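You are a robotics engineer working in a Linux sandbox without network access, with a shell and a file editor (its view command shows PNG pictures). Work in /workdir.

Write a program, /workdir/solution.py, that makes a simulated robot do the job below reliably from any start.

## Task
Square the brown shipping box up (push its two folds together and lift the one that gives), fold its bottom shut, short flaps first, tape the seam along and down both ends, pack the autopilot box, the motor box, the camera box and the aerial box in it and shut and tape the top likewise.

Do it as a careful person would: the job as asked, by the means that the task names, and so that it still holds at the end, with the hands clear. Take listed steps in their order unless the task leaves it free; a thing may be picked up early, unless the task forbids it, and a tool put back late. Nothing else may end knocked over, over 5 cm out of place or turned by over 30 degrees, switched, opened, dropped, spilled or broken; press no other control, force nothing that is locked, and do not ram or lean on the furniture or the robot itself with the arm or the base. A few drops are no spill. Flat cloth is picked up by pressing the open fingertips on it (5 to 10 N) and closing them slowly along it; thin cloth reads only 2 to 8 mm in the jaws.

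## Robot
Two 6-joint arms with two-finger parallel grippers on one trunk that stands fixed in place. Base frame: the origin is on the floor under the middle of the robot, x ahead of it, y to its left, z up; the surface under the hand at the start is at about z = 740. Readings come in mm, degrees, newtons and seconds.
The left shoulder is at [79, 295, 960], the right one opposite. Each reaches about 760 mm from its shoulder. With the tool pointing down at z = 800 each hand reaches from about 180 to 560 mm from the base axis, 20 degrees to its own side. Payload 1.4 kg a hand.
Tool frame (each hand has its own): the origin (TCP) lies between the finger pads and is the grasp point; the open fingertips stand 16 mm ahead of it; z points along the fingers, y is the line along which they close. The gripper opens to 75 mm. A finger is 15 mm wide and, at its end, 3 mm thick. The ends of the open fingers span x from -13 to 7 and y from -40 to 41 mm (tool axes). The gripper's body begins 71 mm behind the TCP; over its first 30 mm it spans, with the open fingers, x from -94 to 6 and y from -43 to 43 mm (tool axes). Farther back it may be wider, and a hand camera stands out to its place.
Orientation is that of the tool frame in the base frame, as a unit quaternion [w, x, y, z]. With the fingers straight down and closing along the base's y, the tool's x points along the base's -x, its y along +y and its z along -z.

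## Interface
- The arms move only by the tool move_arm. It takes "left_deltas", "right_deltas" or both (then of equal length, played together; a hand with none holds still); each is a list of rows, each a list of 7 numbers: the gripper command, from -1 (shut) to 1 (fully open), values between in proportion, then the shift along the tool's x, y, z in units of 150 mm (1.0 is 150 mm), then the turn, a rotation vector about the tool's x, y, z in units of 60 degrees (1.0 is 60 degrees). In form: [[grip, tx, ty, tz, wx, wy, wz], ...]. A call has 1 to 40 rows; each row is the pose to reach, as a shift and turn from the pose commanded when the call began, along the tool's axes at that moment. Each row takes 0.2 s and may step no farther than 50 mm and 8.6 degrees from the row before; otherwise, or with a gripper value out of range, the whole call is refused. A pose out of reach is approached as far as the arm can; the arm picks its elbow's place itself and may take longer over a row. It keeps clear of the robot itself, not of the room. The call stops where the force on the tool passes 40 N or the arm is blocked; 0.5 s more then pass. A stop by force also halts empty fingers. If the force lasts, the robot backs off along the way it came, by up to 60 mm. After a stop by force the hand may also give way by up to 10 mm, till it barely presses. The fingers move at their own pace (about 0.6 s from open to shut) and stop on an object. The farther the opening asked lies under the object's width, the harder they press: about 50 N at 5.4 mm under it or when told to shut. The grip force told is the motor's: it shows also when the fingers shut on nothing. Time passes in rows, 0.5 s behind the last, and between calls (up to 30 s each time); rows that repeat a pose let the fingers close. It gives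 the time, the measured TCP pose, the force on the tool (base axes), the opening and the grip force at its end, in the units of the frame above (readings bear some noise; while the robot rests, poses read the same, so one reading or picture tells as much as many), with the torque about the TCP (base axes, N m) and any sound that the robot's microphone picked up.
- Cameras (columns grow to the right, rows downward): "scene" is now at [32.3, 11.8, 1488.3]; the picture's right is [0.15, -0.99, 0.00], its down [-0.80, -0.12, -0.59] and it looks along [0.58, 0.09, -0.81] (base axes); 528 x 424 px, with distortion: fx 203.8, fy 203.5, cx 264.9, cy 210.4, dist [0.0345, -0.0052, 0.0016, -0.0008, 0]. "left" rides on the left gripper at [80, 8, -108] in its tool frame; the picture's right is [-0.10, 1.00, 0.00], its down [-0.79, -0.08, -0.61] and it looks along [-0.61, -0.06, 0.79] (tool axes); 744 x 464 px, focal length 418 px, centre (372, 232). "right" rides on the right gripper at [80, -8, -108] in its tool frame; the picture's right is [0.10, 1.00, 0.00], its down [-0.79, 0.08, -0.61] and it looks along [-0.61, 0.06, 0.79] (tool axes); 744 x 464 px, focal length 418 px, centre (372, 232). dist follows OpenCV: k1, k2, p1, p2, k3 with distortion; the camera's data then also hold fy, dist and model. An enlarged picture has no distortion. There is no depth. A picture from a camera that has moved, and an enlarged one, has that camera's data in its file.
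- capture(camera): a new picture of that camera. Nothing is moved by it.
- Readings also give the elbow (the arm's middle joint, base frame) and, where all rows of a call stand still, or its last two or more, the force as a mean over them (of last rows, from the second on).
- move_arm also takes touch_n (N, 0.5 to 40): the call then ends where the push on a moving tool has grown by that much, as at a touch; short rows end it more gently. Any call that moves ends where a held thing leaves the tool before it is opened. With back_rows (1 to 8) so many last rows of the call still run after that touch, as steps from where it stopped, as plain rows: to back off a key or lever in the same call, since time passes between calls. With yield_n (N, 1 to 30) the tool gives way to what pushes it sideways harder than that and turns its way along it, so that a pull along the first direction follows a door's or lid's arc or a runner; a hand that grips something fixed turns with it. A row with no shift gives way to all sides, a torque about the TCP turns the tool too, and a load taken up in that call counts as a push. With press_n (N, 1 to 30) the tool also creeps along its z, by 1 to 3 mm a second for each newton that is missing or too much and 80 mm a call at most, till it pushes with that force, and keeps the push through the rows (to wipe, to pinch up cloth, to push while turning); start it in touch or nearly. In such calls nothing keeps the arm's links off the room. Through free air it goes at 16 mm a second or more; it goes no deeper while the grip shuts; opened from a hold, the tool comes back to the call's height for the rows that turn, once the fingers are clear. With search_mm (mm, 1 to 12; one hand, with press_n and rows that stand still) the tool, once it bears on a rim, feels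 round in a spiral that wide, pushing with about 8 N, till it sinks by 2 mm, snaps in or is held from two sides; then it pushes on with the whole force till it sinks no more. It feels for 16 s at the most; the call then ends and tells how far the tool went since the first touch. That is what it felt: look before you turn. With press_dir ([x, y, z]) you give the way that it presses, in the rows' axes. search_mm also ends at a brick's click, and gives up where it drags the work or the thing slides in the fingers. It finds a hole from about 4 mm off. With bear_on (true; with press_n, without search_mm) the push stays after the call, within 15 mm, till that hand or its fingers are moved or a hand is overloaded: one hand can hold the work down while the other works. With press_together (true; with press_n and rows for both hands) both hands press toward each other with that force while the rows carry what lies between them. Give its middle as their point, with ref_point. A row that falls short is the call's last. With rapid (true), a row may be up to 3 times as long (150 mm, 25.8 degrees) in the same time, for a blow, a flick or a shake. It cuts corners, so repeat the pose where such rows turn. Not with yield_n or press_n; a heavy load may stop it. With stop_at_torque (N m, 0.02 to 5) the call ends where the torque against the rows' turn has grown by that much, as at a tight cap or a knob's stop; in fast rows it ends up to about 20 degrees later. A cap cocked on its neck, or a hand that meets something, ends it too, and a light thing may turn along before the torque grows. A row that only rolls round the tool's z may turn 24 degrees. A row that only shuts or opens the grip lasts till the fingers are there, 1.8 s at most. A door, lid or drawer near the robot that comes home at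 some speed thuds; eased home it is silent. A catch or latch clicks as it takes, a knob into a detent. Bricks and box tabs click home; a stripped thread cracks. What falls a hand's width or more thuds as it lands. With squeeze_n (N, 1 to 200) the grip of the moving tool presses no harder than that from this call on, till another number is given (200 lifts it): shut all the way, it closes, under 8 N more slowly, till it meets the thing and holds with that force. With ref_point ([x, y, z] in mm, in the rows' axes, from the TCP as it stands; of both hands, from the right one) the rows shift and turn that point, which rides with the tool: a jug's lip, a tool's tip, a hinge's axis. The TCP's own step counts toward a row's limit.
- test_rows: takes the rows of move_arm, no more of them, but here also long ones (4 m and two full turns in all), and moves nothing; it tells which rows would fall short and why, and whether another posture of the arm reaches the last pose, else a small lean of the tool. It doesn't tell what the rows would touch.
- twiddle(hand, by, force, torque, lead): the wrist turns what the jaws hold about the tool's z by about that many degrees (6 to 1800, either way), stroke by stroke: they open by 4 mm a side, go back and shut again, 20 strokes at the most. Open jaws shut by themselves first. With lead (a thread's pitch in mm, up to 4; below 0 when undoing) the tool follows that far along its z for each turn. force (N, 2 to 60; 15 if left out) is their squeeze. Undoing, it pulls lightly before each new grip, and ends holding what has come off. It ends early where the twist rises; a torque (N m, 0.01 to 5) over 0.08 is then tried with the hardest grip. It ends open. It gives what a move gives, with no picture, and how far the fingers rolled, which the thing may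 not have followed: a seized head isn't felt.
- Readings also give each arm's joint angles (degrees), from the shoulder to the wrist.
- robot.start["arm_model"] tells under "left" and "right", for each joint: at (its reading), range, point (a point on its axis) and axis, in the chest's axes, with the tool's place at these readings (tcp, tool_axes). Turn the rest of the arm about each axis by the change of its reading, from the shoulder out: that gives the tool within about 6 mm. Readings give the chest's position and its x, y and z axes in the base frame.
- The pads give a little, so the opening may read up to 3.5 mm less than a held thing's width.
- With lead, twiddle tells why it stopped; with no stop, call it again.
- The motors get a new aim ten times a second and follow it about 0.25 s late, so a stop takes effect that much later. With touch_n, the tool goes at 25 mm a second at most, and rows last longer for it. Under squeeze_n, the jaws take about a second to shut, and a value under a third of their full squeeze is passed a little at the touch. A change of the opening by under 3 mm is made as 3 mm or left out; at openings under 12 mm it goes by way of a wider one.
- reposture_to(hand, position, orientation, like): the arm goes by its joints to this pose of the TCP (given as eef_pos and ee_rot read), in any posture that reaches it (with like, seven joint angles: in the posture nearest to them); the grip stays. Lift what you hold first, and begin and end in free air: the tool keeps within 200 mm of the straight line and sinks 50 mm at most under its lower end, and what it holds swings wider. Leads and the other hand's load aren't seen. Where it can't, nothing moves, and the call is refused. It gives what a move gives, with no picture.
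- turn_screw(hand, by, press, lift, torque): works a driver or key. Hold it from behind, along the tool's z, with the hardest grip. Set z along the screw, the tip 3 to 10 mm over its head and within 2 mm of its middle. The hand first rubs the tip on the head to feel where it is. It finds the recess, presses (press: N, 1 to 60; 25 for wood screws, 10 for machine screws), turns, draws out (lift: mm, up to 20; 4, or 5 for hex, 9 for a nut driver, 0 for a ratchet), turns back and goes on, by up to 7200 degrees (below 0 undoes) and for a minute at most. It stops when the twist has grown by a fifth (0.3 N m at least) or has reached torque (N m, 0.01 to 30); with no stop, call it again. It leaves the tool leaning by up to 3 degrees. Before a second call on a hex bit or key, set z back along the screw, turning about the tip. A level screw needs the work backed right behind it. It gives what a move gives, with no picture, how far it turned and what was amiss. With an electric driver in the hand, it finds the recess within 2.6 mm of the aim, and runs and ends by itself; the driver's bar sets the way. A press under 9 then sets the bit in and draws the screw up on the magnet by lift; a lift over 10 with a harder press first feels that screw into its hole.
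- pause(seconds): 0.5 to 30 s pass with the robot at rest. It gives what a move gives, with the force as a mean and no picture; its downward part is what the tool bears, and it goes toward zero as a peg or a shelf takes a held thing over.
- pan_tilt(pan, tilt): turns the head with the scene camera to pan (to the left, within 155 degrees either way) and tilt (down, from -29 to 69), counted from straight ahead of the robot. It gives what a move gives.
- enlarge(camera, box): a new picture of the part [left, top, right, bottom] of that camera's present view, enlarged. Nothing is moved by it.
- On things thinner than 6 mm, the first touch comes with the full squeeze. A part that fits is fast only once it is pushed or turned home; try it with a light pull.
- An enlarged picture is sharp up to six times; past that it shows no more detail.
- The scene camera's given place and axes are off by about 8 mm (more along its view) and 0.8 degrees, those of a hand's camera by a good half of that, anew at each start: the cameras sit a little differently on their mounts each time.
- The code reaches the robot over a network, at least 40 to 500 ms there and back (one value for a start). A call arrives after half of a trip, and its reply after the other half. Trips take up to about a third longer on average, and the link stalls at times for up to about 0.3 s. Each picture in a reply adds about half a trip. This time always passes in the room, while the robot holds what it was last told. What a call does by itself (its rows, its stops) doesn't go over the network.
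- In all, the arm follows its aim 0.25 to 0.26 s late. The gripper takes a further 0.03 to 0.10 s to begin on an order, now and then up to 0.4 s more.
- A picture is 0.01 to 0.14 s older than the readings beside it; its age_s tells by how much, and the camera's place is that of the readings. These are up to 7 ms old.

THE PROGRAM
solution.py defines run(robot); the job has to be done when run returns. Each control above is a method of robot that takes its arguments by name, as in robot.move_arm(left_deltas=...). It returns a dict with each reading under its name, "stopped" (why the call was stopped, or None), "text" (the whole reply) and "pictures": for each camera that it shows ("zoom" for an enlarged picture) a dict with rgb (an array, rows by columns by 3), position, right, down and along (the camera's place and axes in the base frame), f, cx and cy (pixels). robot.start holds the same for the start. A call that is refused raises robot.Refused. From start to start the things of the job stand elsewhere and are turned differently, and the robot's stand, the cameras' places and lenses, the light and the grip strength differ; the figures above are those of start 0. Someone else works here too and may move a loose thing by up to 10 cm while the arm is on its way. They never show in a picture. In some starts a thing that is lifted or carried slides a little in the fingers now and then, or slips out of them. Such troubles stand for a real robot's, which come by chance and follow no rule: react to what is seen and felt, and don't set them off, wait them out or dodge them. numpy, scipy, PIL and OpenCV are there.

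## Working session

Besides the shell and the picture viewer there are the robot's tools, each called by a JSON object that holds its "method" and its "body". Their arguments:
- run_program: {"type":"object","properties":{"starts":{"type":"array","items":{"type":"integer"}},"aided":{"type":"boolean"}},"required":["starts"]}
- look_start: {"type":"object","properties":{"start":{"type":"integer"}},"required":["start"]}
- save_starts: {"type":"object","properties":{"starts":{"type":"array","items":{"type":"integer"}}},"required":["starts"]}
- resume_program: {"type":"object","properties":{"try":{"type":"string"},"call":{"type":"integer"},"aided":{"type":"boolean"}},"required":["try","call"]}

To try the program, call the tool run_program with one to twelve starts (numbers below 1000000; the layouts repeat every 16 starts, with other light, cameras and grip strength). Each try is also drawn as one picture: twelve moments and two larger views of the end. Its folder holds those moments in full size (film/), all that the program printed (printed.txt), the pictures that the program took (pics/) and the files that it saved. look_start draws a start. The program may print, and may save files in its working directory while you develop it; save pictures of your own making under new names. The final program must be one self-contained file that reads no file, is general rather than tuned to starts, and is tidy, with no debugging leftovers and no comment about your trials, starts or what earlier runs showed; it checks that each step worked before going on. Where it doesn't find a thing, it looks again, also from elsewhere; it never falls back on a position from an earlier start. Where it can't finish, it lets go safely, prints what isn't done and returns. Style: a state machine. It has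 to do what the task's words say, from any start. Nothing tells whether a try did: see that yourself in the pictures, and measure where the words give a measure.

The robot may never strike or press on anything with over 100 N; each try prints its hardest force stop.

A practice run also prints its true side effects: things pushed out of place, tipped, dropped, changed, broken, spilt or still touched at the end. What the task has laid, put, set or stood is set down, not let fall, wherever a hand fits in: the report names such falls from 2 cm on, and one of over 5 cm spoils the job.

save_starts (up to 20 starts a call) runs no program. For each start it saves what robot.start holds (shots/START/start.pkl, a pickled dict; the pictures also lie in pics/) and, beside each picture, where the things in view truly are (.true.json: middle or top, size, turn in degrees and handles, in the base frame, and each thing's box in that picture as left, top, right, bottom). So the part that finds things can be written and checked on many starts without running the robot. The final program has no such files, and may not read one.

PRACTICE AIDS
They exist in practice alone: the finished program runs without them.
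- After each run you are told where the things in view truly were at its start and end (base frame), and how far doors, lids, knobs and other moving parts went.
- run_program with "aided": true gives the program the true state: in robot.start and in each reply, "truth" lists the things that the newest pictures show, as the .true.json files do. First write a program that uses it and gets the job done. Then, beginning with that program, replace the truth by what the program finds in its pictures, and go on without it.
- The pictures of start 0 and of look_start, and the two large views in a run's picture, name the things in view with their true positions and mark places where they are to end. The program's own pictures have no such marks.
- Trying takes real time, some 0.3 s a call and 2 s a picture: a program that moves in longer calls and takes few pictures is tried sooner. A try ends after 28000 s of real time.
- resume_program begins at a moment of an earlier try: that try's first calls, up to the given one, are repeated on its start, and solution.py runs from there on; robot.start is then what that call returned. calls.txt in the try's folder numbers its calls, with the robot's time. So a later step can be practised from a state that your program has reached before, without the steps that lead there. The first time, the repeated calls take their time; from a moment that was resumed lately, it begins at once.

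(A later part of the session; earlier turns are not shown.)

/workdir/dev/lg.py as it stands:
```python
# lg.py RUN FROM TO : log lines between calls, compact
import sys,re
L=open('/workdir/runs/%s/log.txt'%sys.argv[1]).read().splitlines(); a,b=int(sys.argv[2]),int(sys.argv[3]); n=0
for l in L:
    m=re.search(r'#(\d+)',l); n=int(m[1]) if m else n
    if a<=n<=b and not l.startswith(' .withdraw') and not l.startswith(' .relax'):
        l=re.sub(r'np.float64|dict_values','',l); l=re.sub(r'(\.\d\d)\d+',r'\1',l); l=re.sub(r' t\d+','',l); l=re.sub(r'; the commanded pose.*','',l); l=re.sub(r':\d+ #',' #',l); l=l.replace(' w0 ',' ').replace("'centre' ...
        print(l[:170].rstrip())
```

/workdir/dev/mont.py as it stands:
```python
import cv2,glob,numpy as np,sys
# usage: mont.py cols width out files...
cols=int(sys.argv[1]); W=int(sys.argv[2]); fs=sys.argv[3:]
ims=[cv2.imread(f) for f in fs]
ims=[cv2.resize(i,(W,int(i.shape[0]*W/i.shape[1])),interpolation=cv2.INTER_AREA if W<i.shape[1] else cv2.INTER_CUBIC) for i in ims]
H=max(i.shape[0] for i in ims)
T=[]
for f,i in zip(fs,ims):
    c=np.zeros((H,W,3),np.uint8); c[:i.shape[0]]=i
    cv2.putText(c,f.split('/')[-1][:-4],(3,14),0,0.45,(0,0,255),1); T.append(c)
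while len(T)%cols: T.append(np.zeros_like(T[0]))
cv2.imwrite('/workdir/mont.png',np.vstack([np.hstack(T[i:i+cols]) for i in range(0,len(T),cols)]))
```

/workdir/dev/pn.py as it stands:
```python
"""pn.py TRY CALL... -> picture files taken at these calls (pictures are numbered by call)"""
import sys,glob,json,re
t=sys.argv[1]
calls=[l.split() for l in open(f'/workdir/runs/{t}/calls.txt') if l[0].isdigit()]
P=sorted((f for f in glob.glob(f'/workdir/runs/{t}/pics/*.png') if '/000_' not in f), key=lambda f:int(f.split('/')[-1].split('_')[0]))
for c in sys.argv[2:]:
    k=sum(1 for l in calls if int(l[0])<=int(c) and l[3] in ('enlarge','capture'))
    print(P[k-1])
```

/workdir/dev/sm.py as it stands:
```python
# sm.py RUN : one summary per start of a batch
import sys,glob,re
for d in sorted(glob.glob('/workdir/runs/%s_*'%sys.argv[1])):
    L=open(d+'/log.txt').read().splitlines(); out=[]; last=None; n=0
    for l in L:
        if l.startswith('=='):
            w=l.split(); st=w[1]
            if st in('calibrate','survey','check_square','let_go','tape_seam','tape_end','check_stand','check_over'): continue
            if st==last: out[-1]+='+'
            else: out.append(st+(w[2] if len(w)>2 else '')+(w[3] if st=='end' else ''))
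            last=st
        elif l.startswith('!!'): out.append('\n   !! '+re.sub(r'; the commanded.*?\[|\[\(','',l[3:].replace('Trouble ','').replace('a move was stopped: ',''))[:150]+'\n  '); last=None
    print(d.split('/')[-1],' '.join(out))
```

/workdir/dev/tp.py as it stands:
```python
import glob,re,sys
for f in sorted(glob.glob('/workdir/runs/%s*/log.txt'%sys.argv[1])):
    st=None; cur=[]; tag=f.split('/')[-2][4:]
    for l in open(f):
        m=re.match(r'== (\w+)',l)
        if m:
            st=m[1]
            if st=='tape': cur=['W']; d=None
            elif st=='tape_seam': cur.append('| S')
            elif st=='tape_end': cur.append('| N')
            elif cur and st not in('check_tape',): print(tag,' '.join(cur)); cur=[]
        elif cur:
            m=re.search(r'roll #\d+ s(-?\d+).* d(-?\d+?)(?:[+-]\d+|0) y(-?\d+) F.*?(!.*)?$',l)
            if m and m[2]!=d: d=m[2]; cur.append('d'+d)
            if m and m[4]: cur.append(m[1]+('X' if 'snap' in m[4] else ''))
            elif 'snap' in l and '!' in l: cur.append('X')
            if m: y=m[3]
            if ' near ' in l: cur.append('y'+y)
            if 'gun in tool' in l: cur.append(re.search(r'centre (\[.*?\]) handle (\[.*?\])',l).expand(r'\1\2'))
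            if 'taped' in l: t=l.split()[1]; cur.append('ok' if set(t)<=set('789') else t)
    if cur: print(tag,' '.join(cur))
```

```bash
cd /workdir && sed -n 281,560p src/d_job.py; cat src/e_main.py
```

```text
        h.bear(5.5, vec(55, 17, 0) @ jaws, np.c_[(parts[:, :3] - HANDLE) @ jaws, parts[:, 3]])
        self.held, self.gun_jaws = self.gun, jaws
        rig.do(Leg({h: down.shifted(UP * 40, SHUT)}, rows=3))

    def leave_gun(self, place):
        h, rig = self.right, self.rig
        down = self.gun_aim(place, self.gun_jaws, SHUT)
        self.travel({h: down.shifted(UP * 40)})
        rig.settle(h, tries=1)
        rig.do(Leg({h: down}, step=8))
        h.bear()
        self.gun.place, self.held = place, None
        rig.do(Leg({h: down}, rows=2), Leg({h: Aim(grip=gap(60))}, rows=3), {h: down.back(70, gap(60))})
        self.stand_aside(h)

    def move_gun(self, goal):
        """Carries the gun to a place or, if it lies out of the hand's grasp, drags it nearer by its roll."""
        h, rig, place = self.right, self.rig, self.gun.place

        def leeway(jaws):
            return h.leeway(*(self.gun_aim(p, jaws, SHUT).shifted(UP * z) for p in (place, goal) for z in (0, 46)))

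        def tip(tilt, share, z, press=0.0):
            point = place.at(*ROLL + UP * (2 * GUN_MIDDLE + z)) + way * share
            return {h: point_aim(point, lean(h.azimuth(point), tilt), SHUT, press * (0.55 * unit(way) - UP))}

        jaws = max(CARRYING, key=lambda jaws: min(leeway(jaws), 8))
        if leeway(jaws) > -3:
            self.take_gun(jaws)
            self.leave_gun(goal)
            return
        way = goal.at(*ROLL) - place.at(*ROLL)
        way = way * min(1.0, 130 / np.linalg.norm(way))
        tip = partial(tip, self.choose(range(10, 65, 6), lambda tilt: [tip(tilt, s, z) for s in (0, 1) for z in (0, 40)]))
        self.approach(self.gun, tip(0, 40))
        rig.do(tip(0, 16), Leg(tip(0, -6, 2), step=5), Leg(tip(1, -6, 9), step=10), Leg(tip(1, -6), rows=2), tip(1, 40))

    def gun_at(self, place, mm, deg):
        self.park(self.right)
        return self.locate(self.gun).near(place, mm, deg)

    def ready_gun(self):
        """Lays the gun so that it can be taken for taping."""
        if self.gun_at(GUN_REST, 40, 14):
            return 'swivel'
        self.move_gun(GUN_REST)
        return 'ready_gun'

    def stow_gun(self):
        if self.gun_at(self.gun_home, 25, 12):
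            return 'finish'
        self.move_gun(self.gun_home)
        return 'stow_gun'

    # ------------------------------------------------------------ taping

    def roller_aim(self, spot, pitch, push=(0, 0, 0)):
        """The gun's roller at a spot, counted from the middle of the box's top, the gun pitched down by an angle."""
        place = self.box.place
        point = place.at(*spot + vec(0, self.drift + self.steer, self.box.form[0] + 1.5))
        aim = point_aim(point, place.R @ ry(pitch) @ rx(90) @ HUNG, SHUT, place.R @ push, self.roller)
        return {self.right: aim, **self.pinning(push[0])}

    def pinning(self, against=0.0):
        """The aim of the left fingertip, if it pins the box against a push of the roller."""
        return {self.left: self.pin.shifted(0, push=self.box.place.R @ (-0.5 * against, 0, -7 - 0.8 * against))} if self.pin else {}

    def eased(self, h):
        return Leg({**self.pinning(), h: h.aim.shifted(0)}, rows=2)

    def lateness(self, stretch):
        """How much later than thought the roller meets the box: the gun sits otherwise in the hand, or the box has slid."""
        h, R = self.right, self.box.place.R
        late = h.error() @ R @ stretch.inward
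        if late > 14 and self.pin and self.rips:
            self.drift, self.force = self.drift + h.error() @ R[:, 1], self.force - 1.5
        self.roller, self.yielded = self.roller - h.R.T @ R @ stretch.inward * late, self.yielded + late
        if abs(self.yielded) > 48:
            raise Trouble('the roller does not find the box')
        return late

    def progress(self, stretch):
        spot = self.box.place.local(self.right.point(self.roller)) - UP * (self.box.form[0] + 1.5)
        return (spot - stretch.start) @ stretch.ahead

    def press_roller(self, stretch, along, *before, share=1.0):
        """Presses the roller on a spot of a stretch, and tells whether the tape was heard to take."""
        if not self.rig.go(*before, self.roller_aim(*stretch.spot(along), share * self.force * stretch.inward)):
            raise Trouble('the tape gun is held up')
        self.rolled = along
        return 'rip' in self.rig.heard

    def set_roller(self, stretch, along):
        """Lifts the roller and presses it on again."""
        h, self.steer = self.right, 0.0
        lifted = h.aim.shifted(-14 * self.box.place.R @ stretch.inward)
        return self.press_roller(stretch, along, self.eased(h), {h: lifted}, Leg(self.roller_aim(*stretch.spot(along, 14)), rows=2),
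                                 Leg(self.roller_aim(*stretch.spot(along)), step=8))

    def land(self, stretch):
        """Sets the roller on the start of a stretch, feeling where the box is while the push grows."""
        self.stretch, self.force = stretch, stretch.force
        self.rips, self.ripped_at, self.steer, self.yielded = 0, -2.0, 0.0, 0.0
        self.rig.do(self.eased(self.right), self.roller_aim(*stretch.spot(0, 22)))
        self.rig.settle(self.right, tries=2)
        for k, share in enumerate((0.36, 0.66, 1, 1, 1)):
            touch = [] if k else [Leg(self.roller_aim(*stretch.spot(0)), step=8)]
            self.rips += self.press_roller(stretch, 0, *touch, share=share)
            if abs(self.lateness(stretch)) < 4 and share == 1:
                return

    def seek(self, stretch, along):
        """Sets the roller down beside its line till the tape takes, and then nearer to the middle of the tape's bed."""
        first = self.drift
        for k, drift in enumerate((0,) * bool(self.rips) + stretch.beside):
            self.drift, self.force = first + drift, min(self.force + 1, ROLLING)
            spot = min(along + k, stretch.length - 3) if self.rips else k % 3
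            if self.set_roller(stretch, spot):
                self.drift += 11 * np.sign(drift)
                self.rips, self.ripped_at = self.rips + 1 + (drift and self.set_roller(stretch, spot)), spot - 2
                return
            if self.right.error() @ self.box.place.R @ stretch.inward > 14:
                break
        self.drift = first
        raise Trouble('the tape does not take')

    def roll(self, stretch, rips):
        """Rolls on along a stretch till so many rips of the unwinding tape have been heard on it, or its last one."""
        while self.rips < rips and self.ripped_at < stretch.length - RIP:
            due = min(self.ripped_at + RIP + 8, stretch.length + 5)
            if not self.rips or self.progress(stretch) > due:
                self.seek(stretch, due - 2 if self.rips else 0)
            elif self.rolled > self.progress(stretch) + 38:
                raise Trouble('the roller is stuck')
            else:
                if self.press_roller(stretch, self.rolled + 5):
                    self.rips, self.ripped_at = self.rips + 1, self.progress(stretch)
                error = self.right.error() @ self.box.place.R
                if error @ stretch.inward > 12 and stretch is SEAM:
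                    return
                self.steer = np.clip(self.steer - 0.3 * (self.steer + error[1]), -12, 12)
                self.lateness(stretch)

    def tape(self):
        """Takes the gun, feels with it for the top of the box, and tapes up the far wall."""
        self.take_gun(TAKEN)
        self.roller, self.drift = (ROLLER - HANDLE) @ HUNG, -5.0
        self.travel(self.roller_aim(*BRINK.spot(0, 45)))
        self.land(BRINK)
        self.rig.do(self.eased(self.right), self.roller_aim(*BRINK.spot(0, 26)), self.roller_aim((152, 0, 30), 85))
        self.rig.snaps = 0
        self.land(FAR_WALL)
        self.drift += 7 * bool(self.rips)
        self.roll(FAR_WALL, 3)
        self.roller = self.roller + GIVE * self.right.R.T @ self.box.place.R @ FAR_WALL.inward
        self.rig.do(self.eased(self.right), self.roller_aim((138, 0, -4), 85), self.roller_aim((132, 0, 34), 85))
        return 'tape_seam'

    def tape_seam(self):
        """Tapes along the seam; the left hand lets go once the tape holds the flaps."""
        left, place = self.left, self.box.place
        self.land(SEAM)
        self.roll(SEAM, 5)
        self.rig.do(self.eased(left), {left: left.aim.shifted(place.R @ (-45, 25, 25))},
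                    {left: left.aim.shifted(place.R @ (-125, 135, 75), SHUT)})
        self.stand_aside(left)
        self.roll(SEAM, 12)
        return 'tape_end'

    def tape_end(self):
        """Pins the box, tapes down the near wall, and tips the gun till its blade cuts the tape."""
        left, right, rig, place = self.left, self.right, self.rig, self.box.place
        pin = point_aim(place.at(-30, 38, self.box.form[0] + 1.5), lean(place.yaw - 68, 55) @ rz(-45))
        self.steer = 0.0
        rig.do(self.eased(right), {right: right.aim.shifted(place.R @ (-10, 0, 16))}, self.roller_aim((-146, -12, 26), 32),
               self.roller_aim(*NEAR_WALL.spot(0, 22)))
        self.travel({left: pin.shifted(UP * 30)})
        rig.settle(left, tries=1)
        self.pin = pin
        rig.go(Leg({left: pin}, step=10), self.pinning())
        self.land(NEAR_WALL)
        self.roll(NEAR_WALL, 3)
        snap('near')
        self.whole, spot = not rig.snaps, NEAR_WALL.spot(self.progress(NEAR_WALL) + 3)[0]
        for pitch in (45, 52, 58):
            if not rig.snaps:
                rig.do(self.roller_aim(spot, pitch, (4, 0, 0)))
        rig.do(self.eased(right), self.roller_aim(spot + (-32, 0, 5), 42))
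        self.pin = None
        rig.do(Leg({left: pin}, rows=3), {left: pin.shifted(UP * 30)})
        self.stand_aside(left)
        rig.do(self.roller_aim((-152, 0, 45), 50))
        self.stretch = None
        return 'check_tape'

    def check_tape(self):
        """Puts the gun down. The tape must show all along the seam, and not have snapped before it was cut."""
        if self.held:
            self.leave_gun(GUN_REST)
        self.find_box()
        if not self.whole or self.tape_seen() < 0.95:
            return 'ready_gun'
        return 'turn' if self.end == 'bottom' else 'stow_gun'

    def tape_seen(self):
        """The share of the seam that shows the tape's colour."""
        view = self.look_for(self.box, self.box.solids()[0], 40)
        spots = grid(range(-100, 101, 4), range(-10, 11, 4), self.box.form[0] + CARD)
        shares = view.sample(view.any('orange'), self.box.place.all(spots)).mean(axis=1)
        log('   taped', ''.join(str(int(s * 9)) for s in shares))
        return np.mean(shares > 0.4)

    # ------------------------------------------------------------ packing

    def pack(self):
        """Puts the next small box in."""
        if not self.loose:
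            return 'short_flaps'
        h, rig, item = self.left, self.rig, self.loose[0]
        self.park()
        place = self.locate(self.box)
        if not place.near(self.packing, 24, 7):
            self.slide(self.packing)
            return 'pack'
        grasp = self.packing_grasp(item, self.locate(item), self.blocks(item))
        if not grasp or item.misses > 1 or item.tipped():
            if not (self.make_room(item) or self.shift(item, [self.box.block()]) or self.fetch(item)):
                raise Trouble('the %s box cannot be reached' % item.name)
            return 'pack'
        self.pick(item, grasp)
        u, v, tilt, side, along = PACKING[item.name]

        def over(share, up):
            turn = place.R @ rx(side * share)
            middle = place.at(u - 8 * np.sign(u) * (1 - share), v * share, 2 * CARD + up + item.form[1] / 2 * abs(sin(side * share)))
            return Aim(middle - shift + turn @ (along, 0, grasp.point[2]), turn @ lean(0, max(tilt, (up - 140) / 3)), SHUT)

        shift = np.zeros(3)
        self.approach(self.box, {h: over(0.3, 195)})
        rig.settle(h)
        shift = self.sight_held(item, grasp)
        way = [over(0.3, 188), over(0.45, 125), over(1, 58)]
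        try:
            rig.do(*(Leg({h: aim}, step=18) for aim in way))
            rig.settle(h, tries=1)
            rig.do(Leg({h: over(1, 14)}, step=12), Leg({h: over(1, -3)}, step=6))
            snap('in', ['left'])
            if not grasp.holds(h) or h.error()[2] > 18:
                raise Trouble('the %s box does not get to the floor' % item.name)
        except Trouble:
            self.relax()
            rig.go(*(Leg({h: aim}, step=15) for aim in way[::-1] if aim.p[2] > h.aim.p[2] or aim is way[0]))
            raise
        h.bear()
        self.held, wide = None, gap(grasp.width + 9)
        self.loose.remove(item)
        rig.do(Leg({h: Aim(grip=wide)}, rows=3), Leg({h: over(1, 42).shifted(0, wide)}, step=12),
               Leg({h: over(0.4, 110).shifted(0, gap(20))}, step=20), {h: over(0.3, 190).shifted(0, gap(20))}, squeeze_n=FIRM)
        snap('out', ['left'])
        log('   items', {k[:3]: (np.round(place.local(vec(*t['centre']))), round(wrap(t['yaw'] - place.yaw, 180))) for k, t in DEV['truth'].items() if k.endswith(' box') and abs(t['centre'][1]) < 150})
        return 'pack'

    def finish(self):
        """Takes the hands clear, and makes sure that the tape still holds."""
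        self.park()
        self.locate(self.box)
        return None if self.tape_seen() > 0.9 else 'ready_gun'

    # ------------------------------------------------------------ running

    def relax(self):
        """Has both hands stop pushing, and stay where they are."""
        for h in self.hands:
            h.aim, h.bias = Aim(h.p, h.R, h.aim.grip), np.zeros(6)
        self.rig.go(Leg({h: h.aim for h in self.hands}, rows=3))
        for h in self.hands:
            self.rig.resync(h)

    def draw_back(self, h, *ways):
        """Shifts a hand by the first of these ways that it can go."""
        for way in ways:
            if h.leeway(h.aim.shifted(way / 2), h.aim.shifted(way)) > min(h.leeway(h.aim), 0.0):
                self.rig.go(Leg({h: h.aim.shifted(way)}, step=20))
                return

    def let_go(self):
        """Frees both hands gently, draws them back, and puts down what they hold."""
        self.pin = None
        self.relax()
        holder = self.held and (self.right if self.held is self.gun else self.left)
        if holder and holder.width < 12:
            holder.bear()
            holder = self.held = None
        for h in self.hands:
            if h is holder:
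                out = -30 * self.box.place.R @ self.stretch.inward if self.stretch else UP * 30
                self.draw_back(h, out, UP * 20)
            elif h.point()[2] < TABLE + 290 and h.point()[0] > 190:
                if h.width > 1.0 and h.aim.grip == SHUT:
                    self.rig.go(Leg({h: Aim(grip=gap(h.width + 22))}, rows=3), squeeze_n=FIRM)
                back = -50 * h.aim.R[:, 2]
                self.draw_back(h, back + UP * 15, back, UP * 50, back / 2)
        self.stretch = None
        if self.held is self.gun:
            self.stand_aside(self.left)
            self.leave_gun(self.gun.place)
        elif self.held:
            self.put(self.held, self.grasp, self.held.place)

    def run(self, state='calibrate'):
        visits, troubles, free = Counter(), 0, True
        while state and troubles < MOST_TROUBLES and visits[state, self.end] < MOST_VISITS:
            visits[state, self.end] += 1
            try:
                if not free:
                    self.let_go()
                    free = True
                state = getattr(self, state)()
            except (Trouble, self.rig.robot.Refused) as trouble:
                print('%s: %s' % (state, trouble))
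                state = AFTER_TROUBLE.get(state, state) if free else state
                free, troubles = False, troubles + 1
        if state:
            self.give_up(state)

    def give_up(self, state):
        steps = [step for step, (end, states) in enumerate(STEPS.values()) if state in states and end in (None, self.end)]
        print('not done: ' + ', '.join(list(STEPS)[min(steps, default=0):]))
        try:
            self.let_go()
            self.park()
        except (Trouble, self.rig.robot.Refused) as trouble:
            print('the hands are not clear: %s' % trouble)


MOST_TROUBLES, MOST_VISITS = 20, 16
AFTER_TROUBLE = {'square': 'check_square', 'overbend': 'check_square', 'stand': 'check_stand', 'long_flaps': 'swivel',
                 'hold': 'swivel', 'tape': 'ready_gun', 'tape_seam': 'ready_gun', 'tape_end': 'ready_gun',
                 'turn_over': 'check_over'}
SHUTTING = 'short_flaps', 'spread', 'ready_gun', 'swivel', 'long_flaps'
TAPING = 'hold', 'tape', 'tape_seam', 'tape_end', 'check_tape'
STEPS = {'square the box up': (None, ()), 'shut its bottom': ('bottom', ('stand', 'check_stand') + SHUTTING),
         'tape its bottom': ('bottom', TAPING), 'pack the small boxes': (None, ('turn', 'turn_over', 'check_over', 'spread', 'pack')),
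         'shut its top': ('top', SHUTTING), 'tape its top': ('top', TAPING),
         'put the tape gun back': (None, ('stow_gun', 'finish'))}


def run(robot):
    Job(robot).run()
```

```bash
cd /workdir && python3 dev/sm.py 093 && python3 dev/tp.py 093 && cat dev/z_dev.py | head -120
```

```text
093_start203 clear#38 
   !! stopped in row 3 (left hand): the held thing left the tool('clear', 1252), ('<genexpr>', 1252), ('shift', 1180), ('pick', 1229), ('do', 400)]
   clear#56+++ 
   !! stopped in row 5 (left hand): the held thing left the tool('clear', 1252), ('<genexpr>', 1252), ('shift', 1181), ('put', 1234), ('travel', 935), ('tra
   clear#115 drag#120+ square#128 overbend#148 stand#166 short_flaps#182 ready_gun#200++ swivel#223+ long_flaps#236 hold#257 tape#269 
   !! stopped in row 4 (right hand): the held thing left the tool('tape', 1816), ('take_gun', 1673), ('do', 400)]
   ready_gun#279 swivel#281 hold#281 tape#297 check_tape#405 turn#414+ turn_over#421 spread#437 pack#445+ 
   !! Moved the shipping box has been moved 'pack', 1909), ('approach', 1035)]
   pack#473+++++ short_flaps#567 ready_gun#587 swivel#589+ long_flaps#600 hold#622 tape#632 check_tape#740 stow_gun#749++ finish#764 end#767t1321
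093_start208 clear#38+++ drag#82+ square#90 overbend#115 stand#133 short_flaps#155 ready_gun#173+ swivel#188+ long_flaps#200 hold#222 tape#235 check_tape#340 turn#349+ turn_over#356 spread#375 pack#383+ 
   !! the motor box was missed 'pack', 1897), ('shift', 1180), ('pick', 1226)]
   pack#415++++++ short_flaps#514 ready_gun#534 swivel#536+ long_flaps#547 hold#571 tape#581 check_tape#697 stow_gun#706+ finish#720 end#723t1135
093_start212 clear#38++ drag#70++ square#83 overbend#101 stand#121 short_flaps#140 ready_gun#160+ swivel#176+ long_flaps#186 hold#208 tape#222 check_tape#331 turn#340+ turn_over#347 spread#366 pack#374+++++ short_flaps#472 ready_gun#492 swivel#494+ long_flaps#506 hold#531 tape#545 check_tape#655 stow_gun#664+ finish#678 end#681t1115
093_start32 clear#38+++ drag#85+ square#93 overbend#118 stand#137 short_flaps#157 ready_gun#175+ swivel#191+ long_flaps#202 hold#224 tape#238 check_tape#346 turn#355+ turn_over#362 spread#378 pack#386+ 
   !! the motor box was missed 'pack', 1897), ('shift', 1180), ('pick', 1226)]
   pack#419+++ 
   !! the camera box does not get to the floor 'pack', 1919)]
   pack#488+++ short_flaps#540 ready_gun#560 swivel#562+ long_flaps#573 hold#595 tape#605 check_tape#721 stow_gun#730+ finish#744 end#747t1324
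start203 W
start203 W d-5 d3 d11 4 d22 11 36 | S -2 16 35 54 74 91 112 128 148 170 186 207 | N 0 6 24 y-6 [51 12 -2][-41 -9 -7] X ok
start203 W d-5 d3 0 d14 14 34 | S 1 14 32 52 73 89 111 127 151 166 190 206 | N 0 7 26 y-12 [53 15 -3][-41 -6 -5] X ok
start208 W d-5 d3 3 d14 13 31 | S -1 13 32 52 67 89 107 123 144 162 181 198 | N -3 4 24 y-1 [47 12 1][-46 -8 -4] X ok
start208 W d-5 d3 d11 5 d22 13 36 | S -2 10 29 49 65 86 103 123 145 164 183 203 | N -4 4 25 y-8 [45 15 3][-48 -5 -3] X ok
start212 W d-5 d3 d11 3 d22 17 39 | S -3 14 31 51 73 91 110 125 145 163 184 203 | N 0 7 22 y-2 [57 10 4][-36 -9 0] X ok
start212 W d-5 d3 d11 -1 d22 14 33 | S -1 13 32 54 68 87 107 130 146 168 185 205 | N -4 5 23 y-11 [48 13 5][-45 -4 -2] X ok
start32 W d-5 d3 d11 1 d22 15 33 | S -5 11 29 49 66 84 106 123 142 161 182 196 | N 0 6 25 y0 [48 11 0][-44 -8 -5] X ok
start32 W d-5 d3 d11 4 d22 14 36 | S -4 6 28 49 66 85 103 124 140 160 182 202 | N -3 4 24 y-5 [48 13 3][-45 -6 -3] X ok


# ================================================================ development only
import base64, pickle, re, sys, traceback, zlib
np.set_printoptions(precision=1, suppress=True, linewidth=200)
_LOG, _ST = open('log.txt', 'w'), open('state.txt', 'w')
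DEV = dict(n=0, t=0.0, truth={}, reply=None)


def log(*a):
    s = ' '.join(str(x) for x in a)
    print(re.sub(r'-0\b(?!\.\d)', '0', re.sub(r' +', ' ', s.replace('. ', ' ').replace('.]', ']'))).replace('[ ', '['), file=_LOG, flush=True)


class Counted:
    def __init__(self, robot):
        self._r, self.start, self.Refused = robot, robot.start, robot.Refused

    def __getattr__(self, name):
        def call(**k):
            out = getattr(self._r, name)(**k)
            DEV['n'] += 1; DEV['t'] = out.get('clock', DEV['t']); DEV['reply'] = out
            odd = [l for l in out.get('text', '').splitlines() if re.search('short|reach|clear of|limit|slid|gave way|backed', l) and not out.get('stopped')]
            if odd: log('   TEXT #%d' % DEV['n'], ' | '.join(odd)[:260])
            if 'truth' in out:
                DEV['truth'] = {t['name'].replace('brown shipping box', 'B').replace(' flap', '').replace(' bottom', '_b').replace(' top', '_t'): t for t in out['truth']}
            return out
        return call


def freeze(o):
    if isinstance(o, np.ndarray): return ('nd', o.tolist(), str(o.dtype))
    if isinstance(o, np.generic): return o.item()
    if isinstance(o, (Place, Aim, Thing, Grasp)): return ('obj', type(o).__name__, freeze(vars(o)))
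    if isinstance(o, Stretch): return ('fn', next(k for k, v in globals().items() if v is o))
    if callable(o): return ('fn', o.__name__)
    if isinstance(o, dict): return {k: freeze(v) for k, v in o.items()}
    if isinstance(o, list): return [freeze(v) for v in o]
    if isinstance(o, tuple): return ('tu', [freeze(v) for v in o])
    return o


def thaw(o):
    if isinstance(o, dict): return {k: thaw(v) for k, v in o.items()}
    if isinstance(o, list): return [thaw(v) for v in o]
    if isinstance(o, tuple):
        if o[0] == 'nd': return np.array(o[1], o[2])
        if o[0] == 'fn': return globals()[o[1]]
        if o[0] == 'tu': return tuple(thaw(v) for v in o[1])
        x = object.__new__(globals()[o[1]]); vars(x).update(thaw(o[2])); return x
    return o


def dump(job, state):
    d = dict(job={k: v for k, v in vars(job).items() if k not in ('rig', 'left', 'right', 'hands', 'eye', 'held', 'visits') and not callable(v)},
             held=job.held and job.held.name, hands=[vars(h) for h in job.hands], eye={k: getattr(job.eye, k) for k in ('shift', 'twist', 'tints')})
    print(DEV['n'], state, base64.b64encode(zlib.compress(pickle.dumps(freeze(d), 2))).decode(), file=_ST, flush=True)


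def angles():
    return ' '.join('%s=%.0f' % (n[2:].replace(' wall', 'W'), t['now']) for n, t in sorted(DEV['truth'].items()) if abs(t.get('now', 0)) > 2.5 and n not in ('B back wall', 'B right wall'))


def true_place(thing):
    T = DEV['truth']
    if thing.name == 'shipping box':
        if thing.shape is carton:
            t = T.get('B inside'); b = T.get('B')
            if t: return Place(*t['top'][:2], t['yaw'])
            return None
        t = T.get('B')
    else:
        t = T.get(next((k for k in T if 'tape gun' in k), '') if thing.name == 'tape gun' else thing.name + ' box')
    return t and Place(*t['centre'][:2], t['yaw'])


def instrument(job):
    rig = job.rig
    go, glance, find, cal, tipf = rig.go, job.glance, View.find, job.eye.calibrate, View.fingertip

    def go2(*legs, **k):
        ok = go(*legs, **k)
        fr = [f for f in traceback.extract_stack()[:-1] if f.name not in ('do', 'travel', 'go2', 'approach')][-1]
        used = [h for h in job.hands if any(h in getattr(l, 'aims', l) for l in legs)]
        r = DEV['reply']
        if fr.name == 'press_roller':
            st = sys._getframe(1).f_locals['stretch']; e = job.right.error() @ job.box.place.R
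            log('     roll #%d' % DEV['n'], 's%.0f' % job.progress(st), 'e', np.round(e), 'd%.0f%+.0f' % (job.drift, job.steer), 'y%.0f' % job.yielded, 'F', np.round(np.array(r['right_contact_force']) @ job.box.place.R), rig.heard.replace('heard: ', '!'), sys._getframe(3).f_code.co_name if sys._getframe(2).f_code.co_name != 'roll' else '') if rig.heard or sys._getframe(2).f_code.co_name != 'roll' or abs(e @ st.inward) > 3 else 0
        elif fr.name not in ('settle', 'park', 'stand_aside') or not ok or rig.heard: log('    .%s:%d #%d t%.0f' % (fr.name, fr.lineno, DEV['n'], DEV['t']), *('%s%s e%s r%.0f F%s w%.0f' % (h.name[0].upper(), np.round(h.point(h.aim.at)), np.round(h.error()), np.degrees(Rot.from_matrix(h.R.T @ h.aim.R).magnitude()), np.round(r[h.name + '_contact_force']), h.width) for h in used),
            rig.heard.replace('heard: ', '!'), '' if ok else 'STOP ' + str(rig.stopped)[:200])
        return ok

    def snap(tag='', cams=()):
        job.eye.look(np.concatenate(job.box.solids()), 90)
        r = DEV['reply']
        log('   snap #%d' % DEV['n'], tag, angles(), {k: DEV['truth']['B'].get(k) for k in ('centre', 'yaw', 'tilt')} if 'B' in DEV['truth'] else '', *('q%s T%s' % (np.round(h.q), r[h.name + '_torque']) for h in job.hands if h.name + '_torque' in r))
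        for c in cams: rig.robot.capture(camera=c)
        g = DEV['truth'].get('red tape gun')
        if g and job.held is job.gun:
            h = job.right; c, k = (vec(*g['centre']) - h.p) @ h.R, (vec(*g['handles'][0]) - h.p) @ h.R
            log('   gun in tool: centre', np.round(c @ HUNG.T), 'handle', np.round(k @ HUNG.T), 'w', h.width, 'Fg', DEV['reply'].get('right_grasp_force'))
    globals()['snap'] = snap

    def find2(self, thing, seeds, loose=()):
        out = find(self, thing, seeds, loose)
        DEV['fit'] = out; DEV['agree'] = DEV.get('agree', []) + [round(float(out[0]), 2)]
        return out

    def glance2(thing, *a, **k):
        DEV['agree'] = []
        ok = glance(thing, *a, **k)
        p, t = thing.place, true_place(thing)
        err = 'err(%.0f %.0f %.0f)' % (p.x - t.x, p.y - t.y, wrap(p.yaw - t.yaw, min(thing.period, 180))) if t else ''
        log('  see #%d' % DEV['n'], thing.name.split()[0], 'ok' if ok else 'NO', DEV['agree'], '(%.0f %.0f %.0f)' % (p.x, p.y, p.yaw), np.round(thing.form) if thing is job.box or thing.tipped() else '', err, angles() if thing is job.box else '')
        return ok

    def confirm2(thing, hand=job.left):
        DEV['agree'] = []; was = thing.place
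        try: return confirm(thing)
        finally:
```

```bash
cd /workdir && python3 dev/lg.py 093_start32 386 500 | cut -c1-190
```

```text
 .spread #386 L[338 18 950] e[0 2 -1] r0 F[-2 0 -2] R[444 15 949] e[-2 -1 -2] r1 F[-2 -2 -2]
== pack #386
 see #388 shipping ok [0.78, 0.78] (387 18 -86) [104 0 0 0] err(-3 1 2)
 see #389 autopilot ok [0.96] (391 262 -90) err(-1 6 1)
 .pick #390 L[389 291 798] e[-2 -1 2] r0 F[-1 -1 1] w74
 hand #392 autopilot [0.97] vs scene (0 -6 0) err(-1 0 1)
 .pick #393 L[391 288 746] e[0 -1 0] r0 F[0 1 1] w74
 .pick #394 L[390 286 744] e[-1 -2 -2] r0 F[0 0 1] w53
 .pick #395 L[394 286 796] e[3 -2 -1] r0 F[-1 0 -2] w53
 .pack #396 L[397 25 954] e[0 -4 3] r1 F[1 -1 2] w53
 see #397 shipping ok [0.83] (382 6 -86) [104 0 0 0] err(-7 -1 2) back_b=90 front_b=90 leftW=88 left_b=90
 held 0.99 [2.7 0.8 0 ] [1 -2.3 1.4]
 .pack #401 L[422 46 820] e[2 3 1] r1 F[2 -2 0] w53
 .pack #403 L[429 36 772] e[8 -7 14] r3 F[-2 2 2] w53
 snap #404 in back_b=90 front_b=90 leftW=88 left_b=90 right_b=90 {[467, 15, 794.0], 'yaw': -88, 'tilt': 89}
 .pack #406 L[394 30 943] e[-1 2 -3] r1 F[1 0 0] w20
 snap #407 out back_b=90 front_b=90 leftW=88 left_b=90 {[474, 13, 792.0], 'yaw': -89, 'tilt': 90}
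 items {'aut': (array([-45., 46., 22]), -1)}
== pack #408
 see #410 shipping ok [0.78, 0.78] (394 12 -88) [104 0 0 0] err(-3 0 1)
 see #411 motor ok [0.93] (712 255 32) err(0 4 1)
 .pick #412 L[723 258 810] e[-1 -1 0] r0 F[-10 1 1] w74
 hand #413 motor [0.98] vs scene (-9 -10 0) err(-9 -6 0)
 .pick #414 L[719 252 764] e[1 -1 4] r0 F[-2 1 1] w74
 .pick #416 L[718 253 759] e[0 0 -1] r0 F[0 0 1] w60
 .pick #417 L[716 253 802] e[-3 0 -8] r1 F[5 0 -2] w75
!! Trouble the motor box was missed [('pack', 1897), ('shift', 1180), ('pick', 1226)]
== let_go #417
 .draw_back #419 L[678 240 845] e[-1 0 -4] r0 F[5 -1 -1] w75
== pack #419
 see #421 shipping ok [0.77, 0.77] (393 12 -88) [104 0 0 0] err(-4 0 1)
 see #422 motor ok [0.92] (714 256 31) err(1 4 0)
 .fetch #423 L[717 254 821] e[-3 -5 1] r0 F[-1 0 0]
 hand #425 motor [0.92] vs scene (1 -5 2) err(2 -1 2)
 .fetch #426 L[721 255 780] e[1 0 4] r0 F[-6 0 5]
 .fetch #427 L[655 235 811] e[0 5 -9] r1 F[0 0 -2]
== pack #427
 see #429 shipping ok [0.77, 0.77] (393 12 -88) [104 0 0 0] err(-4 0 1)
 see #430 motor ok [0.95] (657 237 30) err(-1 3 1)
 .pick #431 L[667 241 814] e[0 -2 6] r0 F[-9 1 0] w75
 hand #433 motor [0.98] vs scene (-7 -8 -1) err(-8 -5 -1)
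 .pick #434 L[662 239 757] e[-1 1 -1] r0 F[0 0 1] w75
 .pick #435 L[661 239 754] e[-1 1 -4] r0 F[-2 1 0] w54
 .pick #436 L[664 238 806] e[2 1 -2] r1 F[2 0 -2] w54
 .put #437 L[403 259 813] e[3 -1 5] r1 F[1 -2 -1] w54
 .put #438 L[402 260 758] e[2 0 2] r1 F[0 0 3] w54
 .put #439 L[401 261 809] e[0 1 1] r0 F[0 0 -2] w75
== pack #439
 see #441 shipping ok [0.77, 0.77] (393 12 -88) [104 0 0 0] err(-4 0 1)
 see #442 motor ok [0.92] (396 264 -2) err(-1 5 -2)
 .pick #443 L[409 263 804] e[0 -1 0] r0 F[-2 2 0] w75
 hand #444 motor [0.91] vs scene (-1 -4 0) err(-2 1 -2)
 .pick #445 L[407 259 754] e[-1 -2 0] r0 F[-1 2 2] w75
 .pick #448 L[408 261 752] e[-1 -1 -2] r0 F[-2 0 2] w54
 .pick #449 L[409 262 805] e[1 0 1] r0 F[3 0 -2] w54
 .pack #450 L[379 7 962] e[-2 -1 3] r0 F[-7 4 -4] w54
 see #451 shipping NO [0.82] (393 12 -88) [104 0 0 0] err(-4 0 1) back_b=90 front_b=90 leftW=88 left_b=90
 held 0.97 [-1.7 0 0 ] [-1.3 -1.4 -0.4]
 .pack #455 L[358 21 824] e[2 2 -2] r0 F[2 -3 0] w54
 .pack #457 L[370 9 781] e[14 -9 16] r4 F[0 1 2] w54
 snap #458 in back_b=90 front_b=90 leftW=88 left_b=90 right_b=90 {[476, 13, 794.0], 'yaw': -89, 'tilt': 87}
 .pack #460 L[385 9 950] e[2 0 -4] r0 F[0 -1 -1] w20
 snap #461 out back_b=90 front_b=90 leftW=88 left_b=90 {[476, 13, 792.0], 'yaw': -90, 'tilt': 90}
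 items {'aut': (array([-53., 43., 22]), 2), 'mot': (array([-9., -27., 24]), 89)}
== pack #462
 see #464 shipping ok [0.77, 0.77] (396 13 -89) [104 0 0 0] err(-3 0 1)
 see #465 camera ok [1.0] (390 371 -90) err(-1 6 0)
 .pick #466 L[390 385 801] e[0 -1 1] r0 F[-2 0 0] w74
 hand #467 camera [1.0] vs scene (0 0 0) err(-1 6 0)
 .pick #468 L[388 384 750] e[-2 -1 0] r0 F[0 0 2] w74
 .pick #471 L[391 385 748] e[1 0 -2] r0 F[1 0 0] w45
 .pick #472 L[394 385 806] e[4 0 6] r1 F[-3 -1 -2] w44
 .pack #473 L[381 -34 958] e[-3 -2 4] r1 F[4 -2 1] w44
 see #474 shipping ok [0.86] (395 1 -92) [104 0 0 0] err(-6 -1 1) back_b=90 front_b=90 leftW=88 right_b=90
 held 0.96 [-25.3 4.3 0 ] [-2.3 2.3 -30.4]
 .pack #478 L[385 -38 821] e[4 4 0] r0 F[-1 0 0] w44
 .pack #480 L[381 -41 781] e[0 1 21] r2 F[0 1 7] w44
 snap #481 in back_b=90 front_b=90 leftW=88 left_b=90 right_b=90 {[477, -2, 792.0], 'yaw': -93, 'tilt': 90}
 .pack #484 L[410 -37 953] e[0 -1 6] r1 F[4 -3 1] w44
!! Trouble the camera box does not get to the floor [('pack', 1919)]
== let_go #484
 .put #486 L[389 387 801] e[-1 2 1] r0 F[-2 -1 0] w44
 .put #487 L[392 388 767] e[2 2 19] r1 F[-1 1 11] w44
 .put #488 L[390 387 799] e[0 1 -2] r0 F[0 1 -2] w69
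== pack #488
 see #490 shipping ok [0.75, 0.75] (397 3 -92) [104 0 0 0] err(-4 1 1)
 see #491 camera ok [1.0] (389 369 -90) err(-1 6 1)
 .pick #492 L[389 384 801] e[-1 0 0] r0 F[-1 0 1] w75
 hand #493 camera [0.99] vs scene (0 0 0) err(-1 6 0)
 .pick #494 L[389 384 751] e[-1 0 1] r0 F[0 1 1] w75
 .pick #495 L[386 381 748] e[-3 -2 -3] r1 F[0 0 1] w45
 .pick #496 L[391 382 802] e[1 -1 1] r0 F[-1 0 -2] w45
 .pack #497 L[382 -41 958] e[-1 0 4] r0 F[-2 2 -1] w45
 see #498 shipping NO [0.84] (397 3 -92) [104 0 0 0] err(-4 1 1) back_b=90 front_b=90 leftW=88 right_b=90
 held 0.99 [-1.8 -4.3 0 ] [0.4 -4.7 -3.4]
```

```bash
cd /workdir && python3 dev/pn.py 093_start32 475 476 477 481 482 413 && python3 dev/mont.py 3 520 $(python3 dev/pn.py 093_start32 475 476 477 481 482 413 | tr '\n' ' ')
```

```text
/workdir/runs/093_start32/pics/524_zoom.png
/workdir/runs/093_start32/pics/524_zoom.png
/workdir/runs/093_start32/pics/527_zoom.png
/workdir/runs/093_start32/pics/531_zoom.png
/workdir/runs/093_start32/pics/532_left.png
/workdir/runs/093_start32/pics/460_left.png
```

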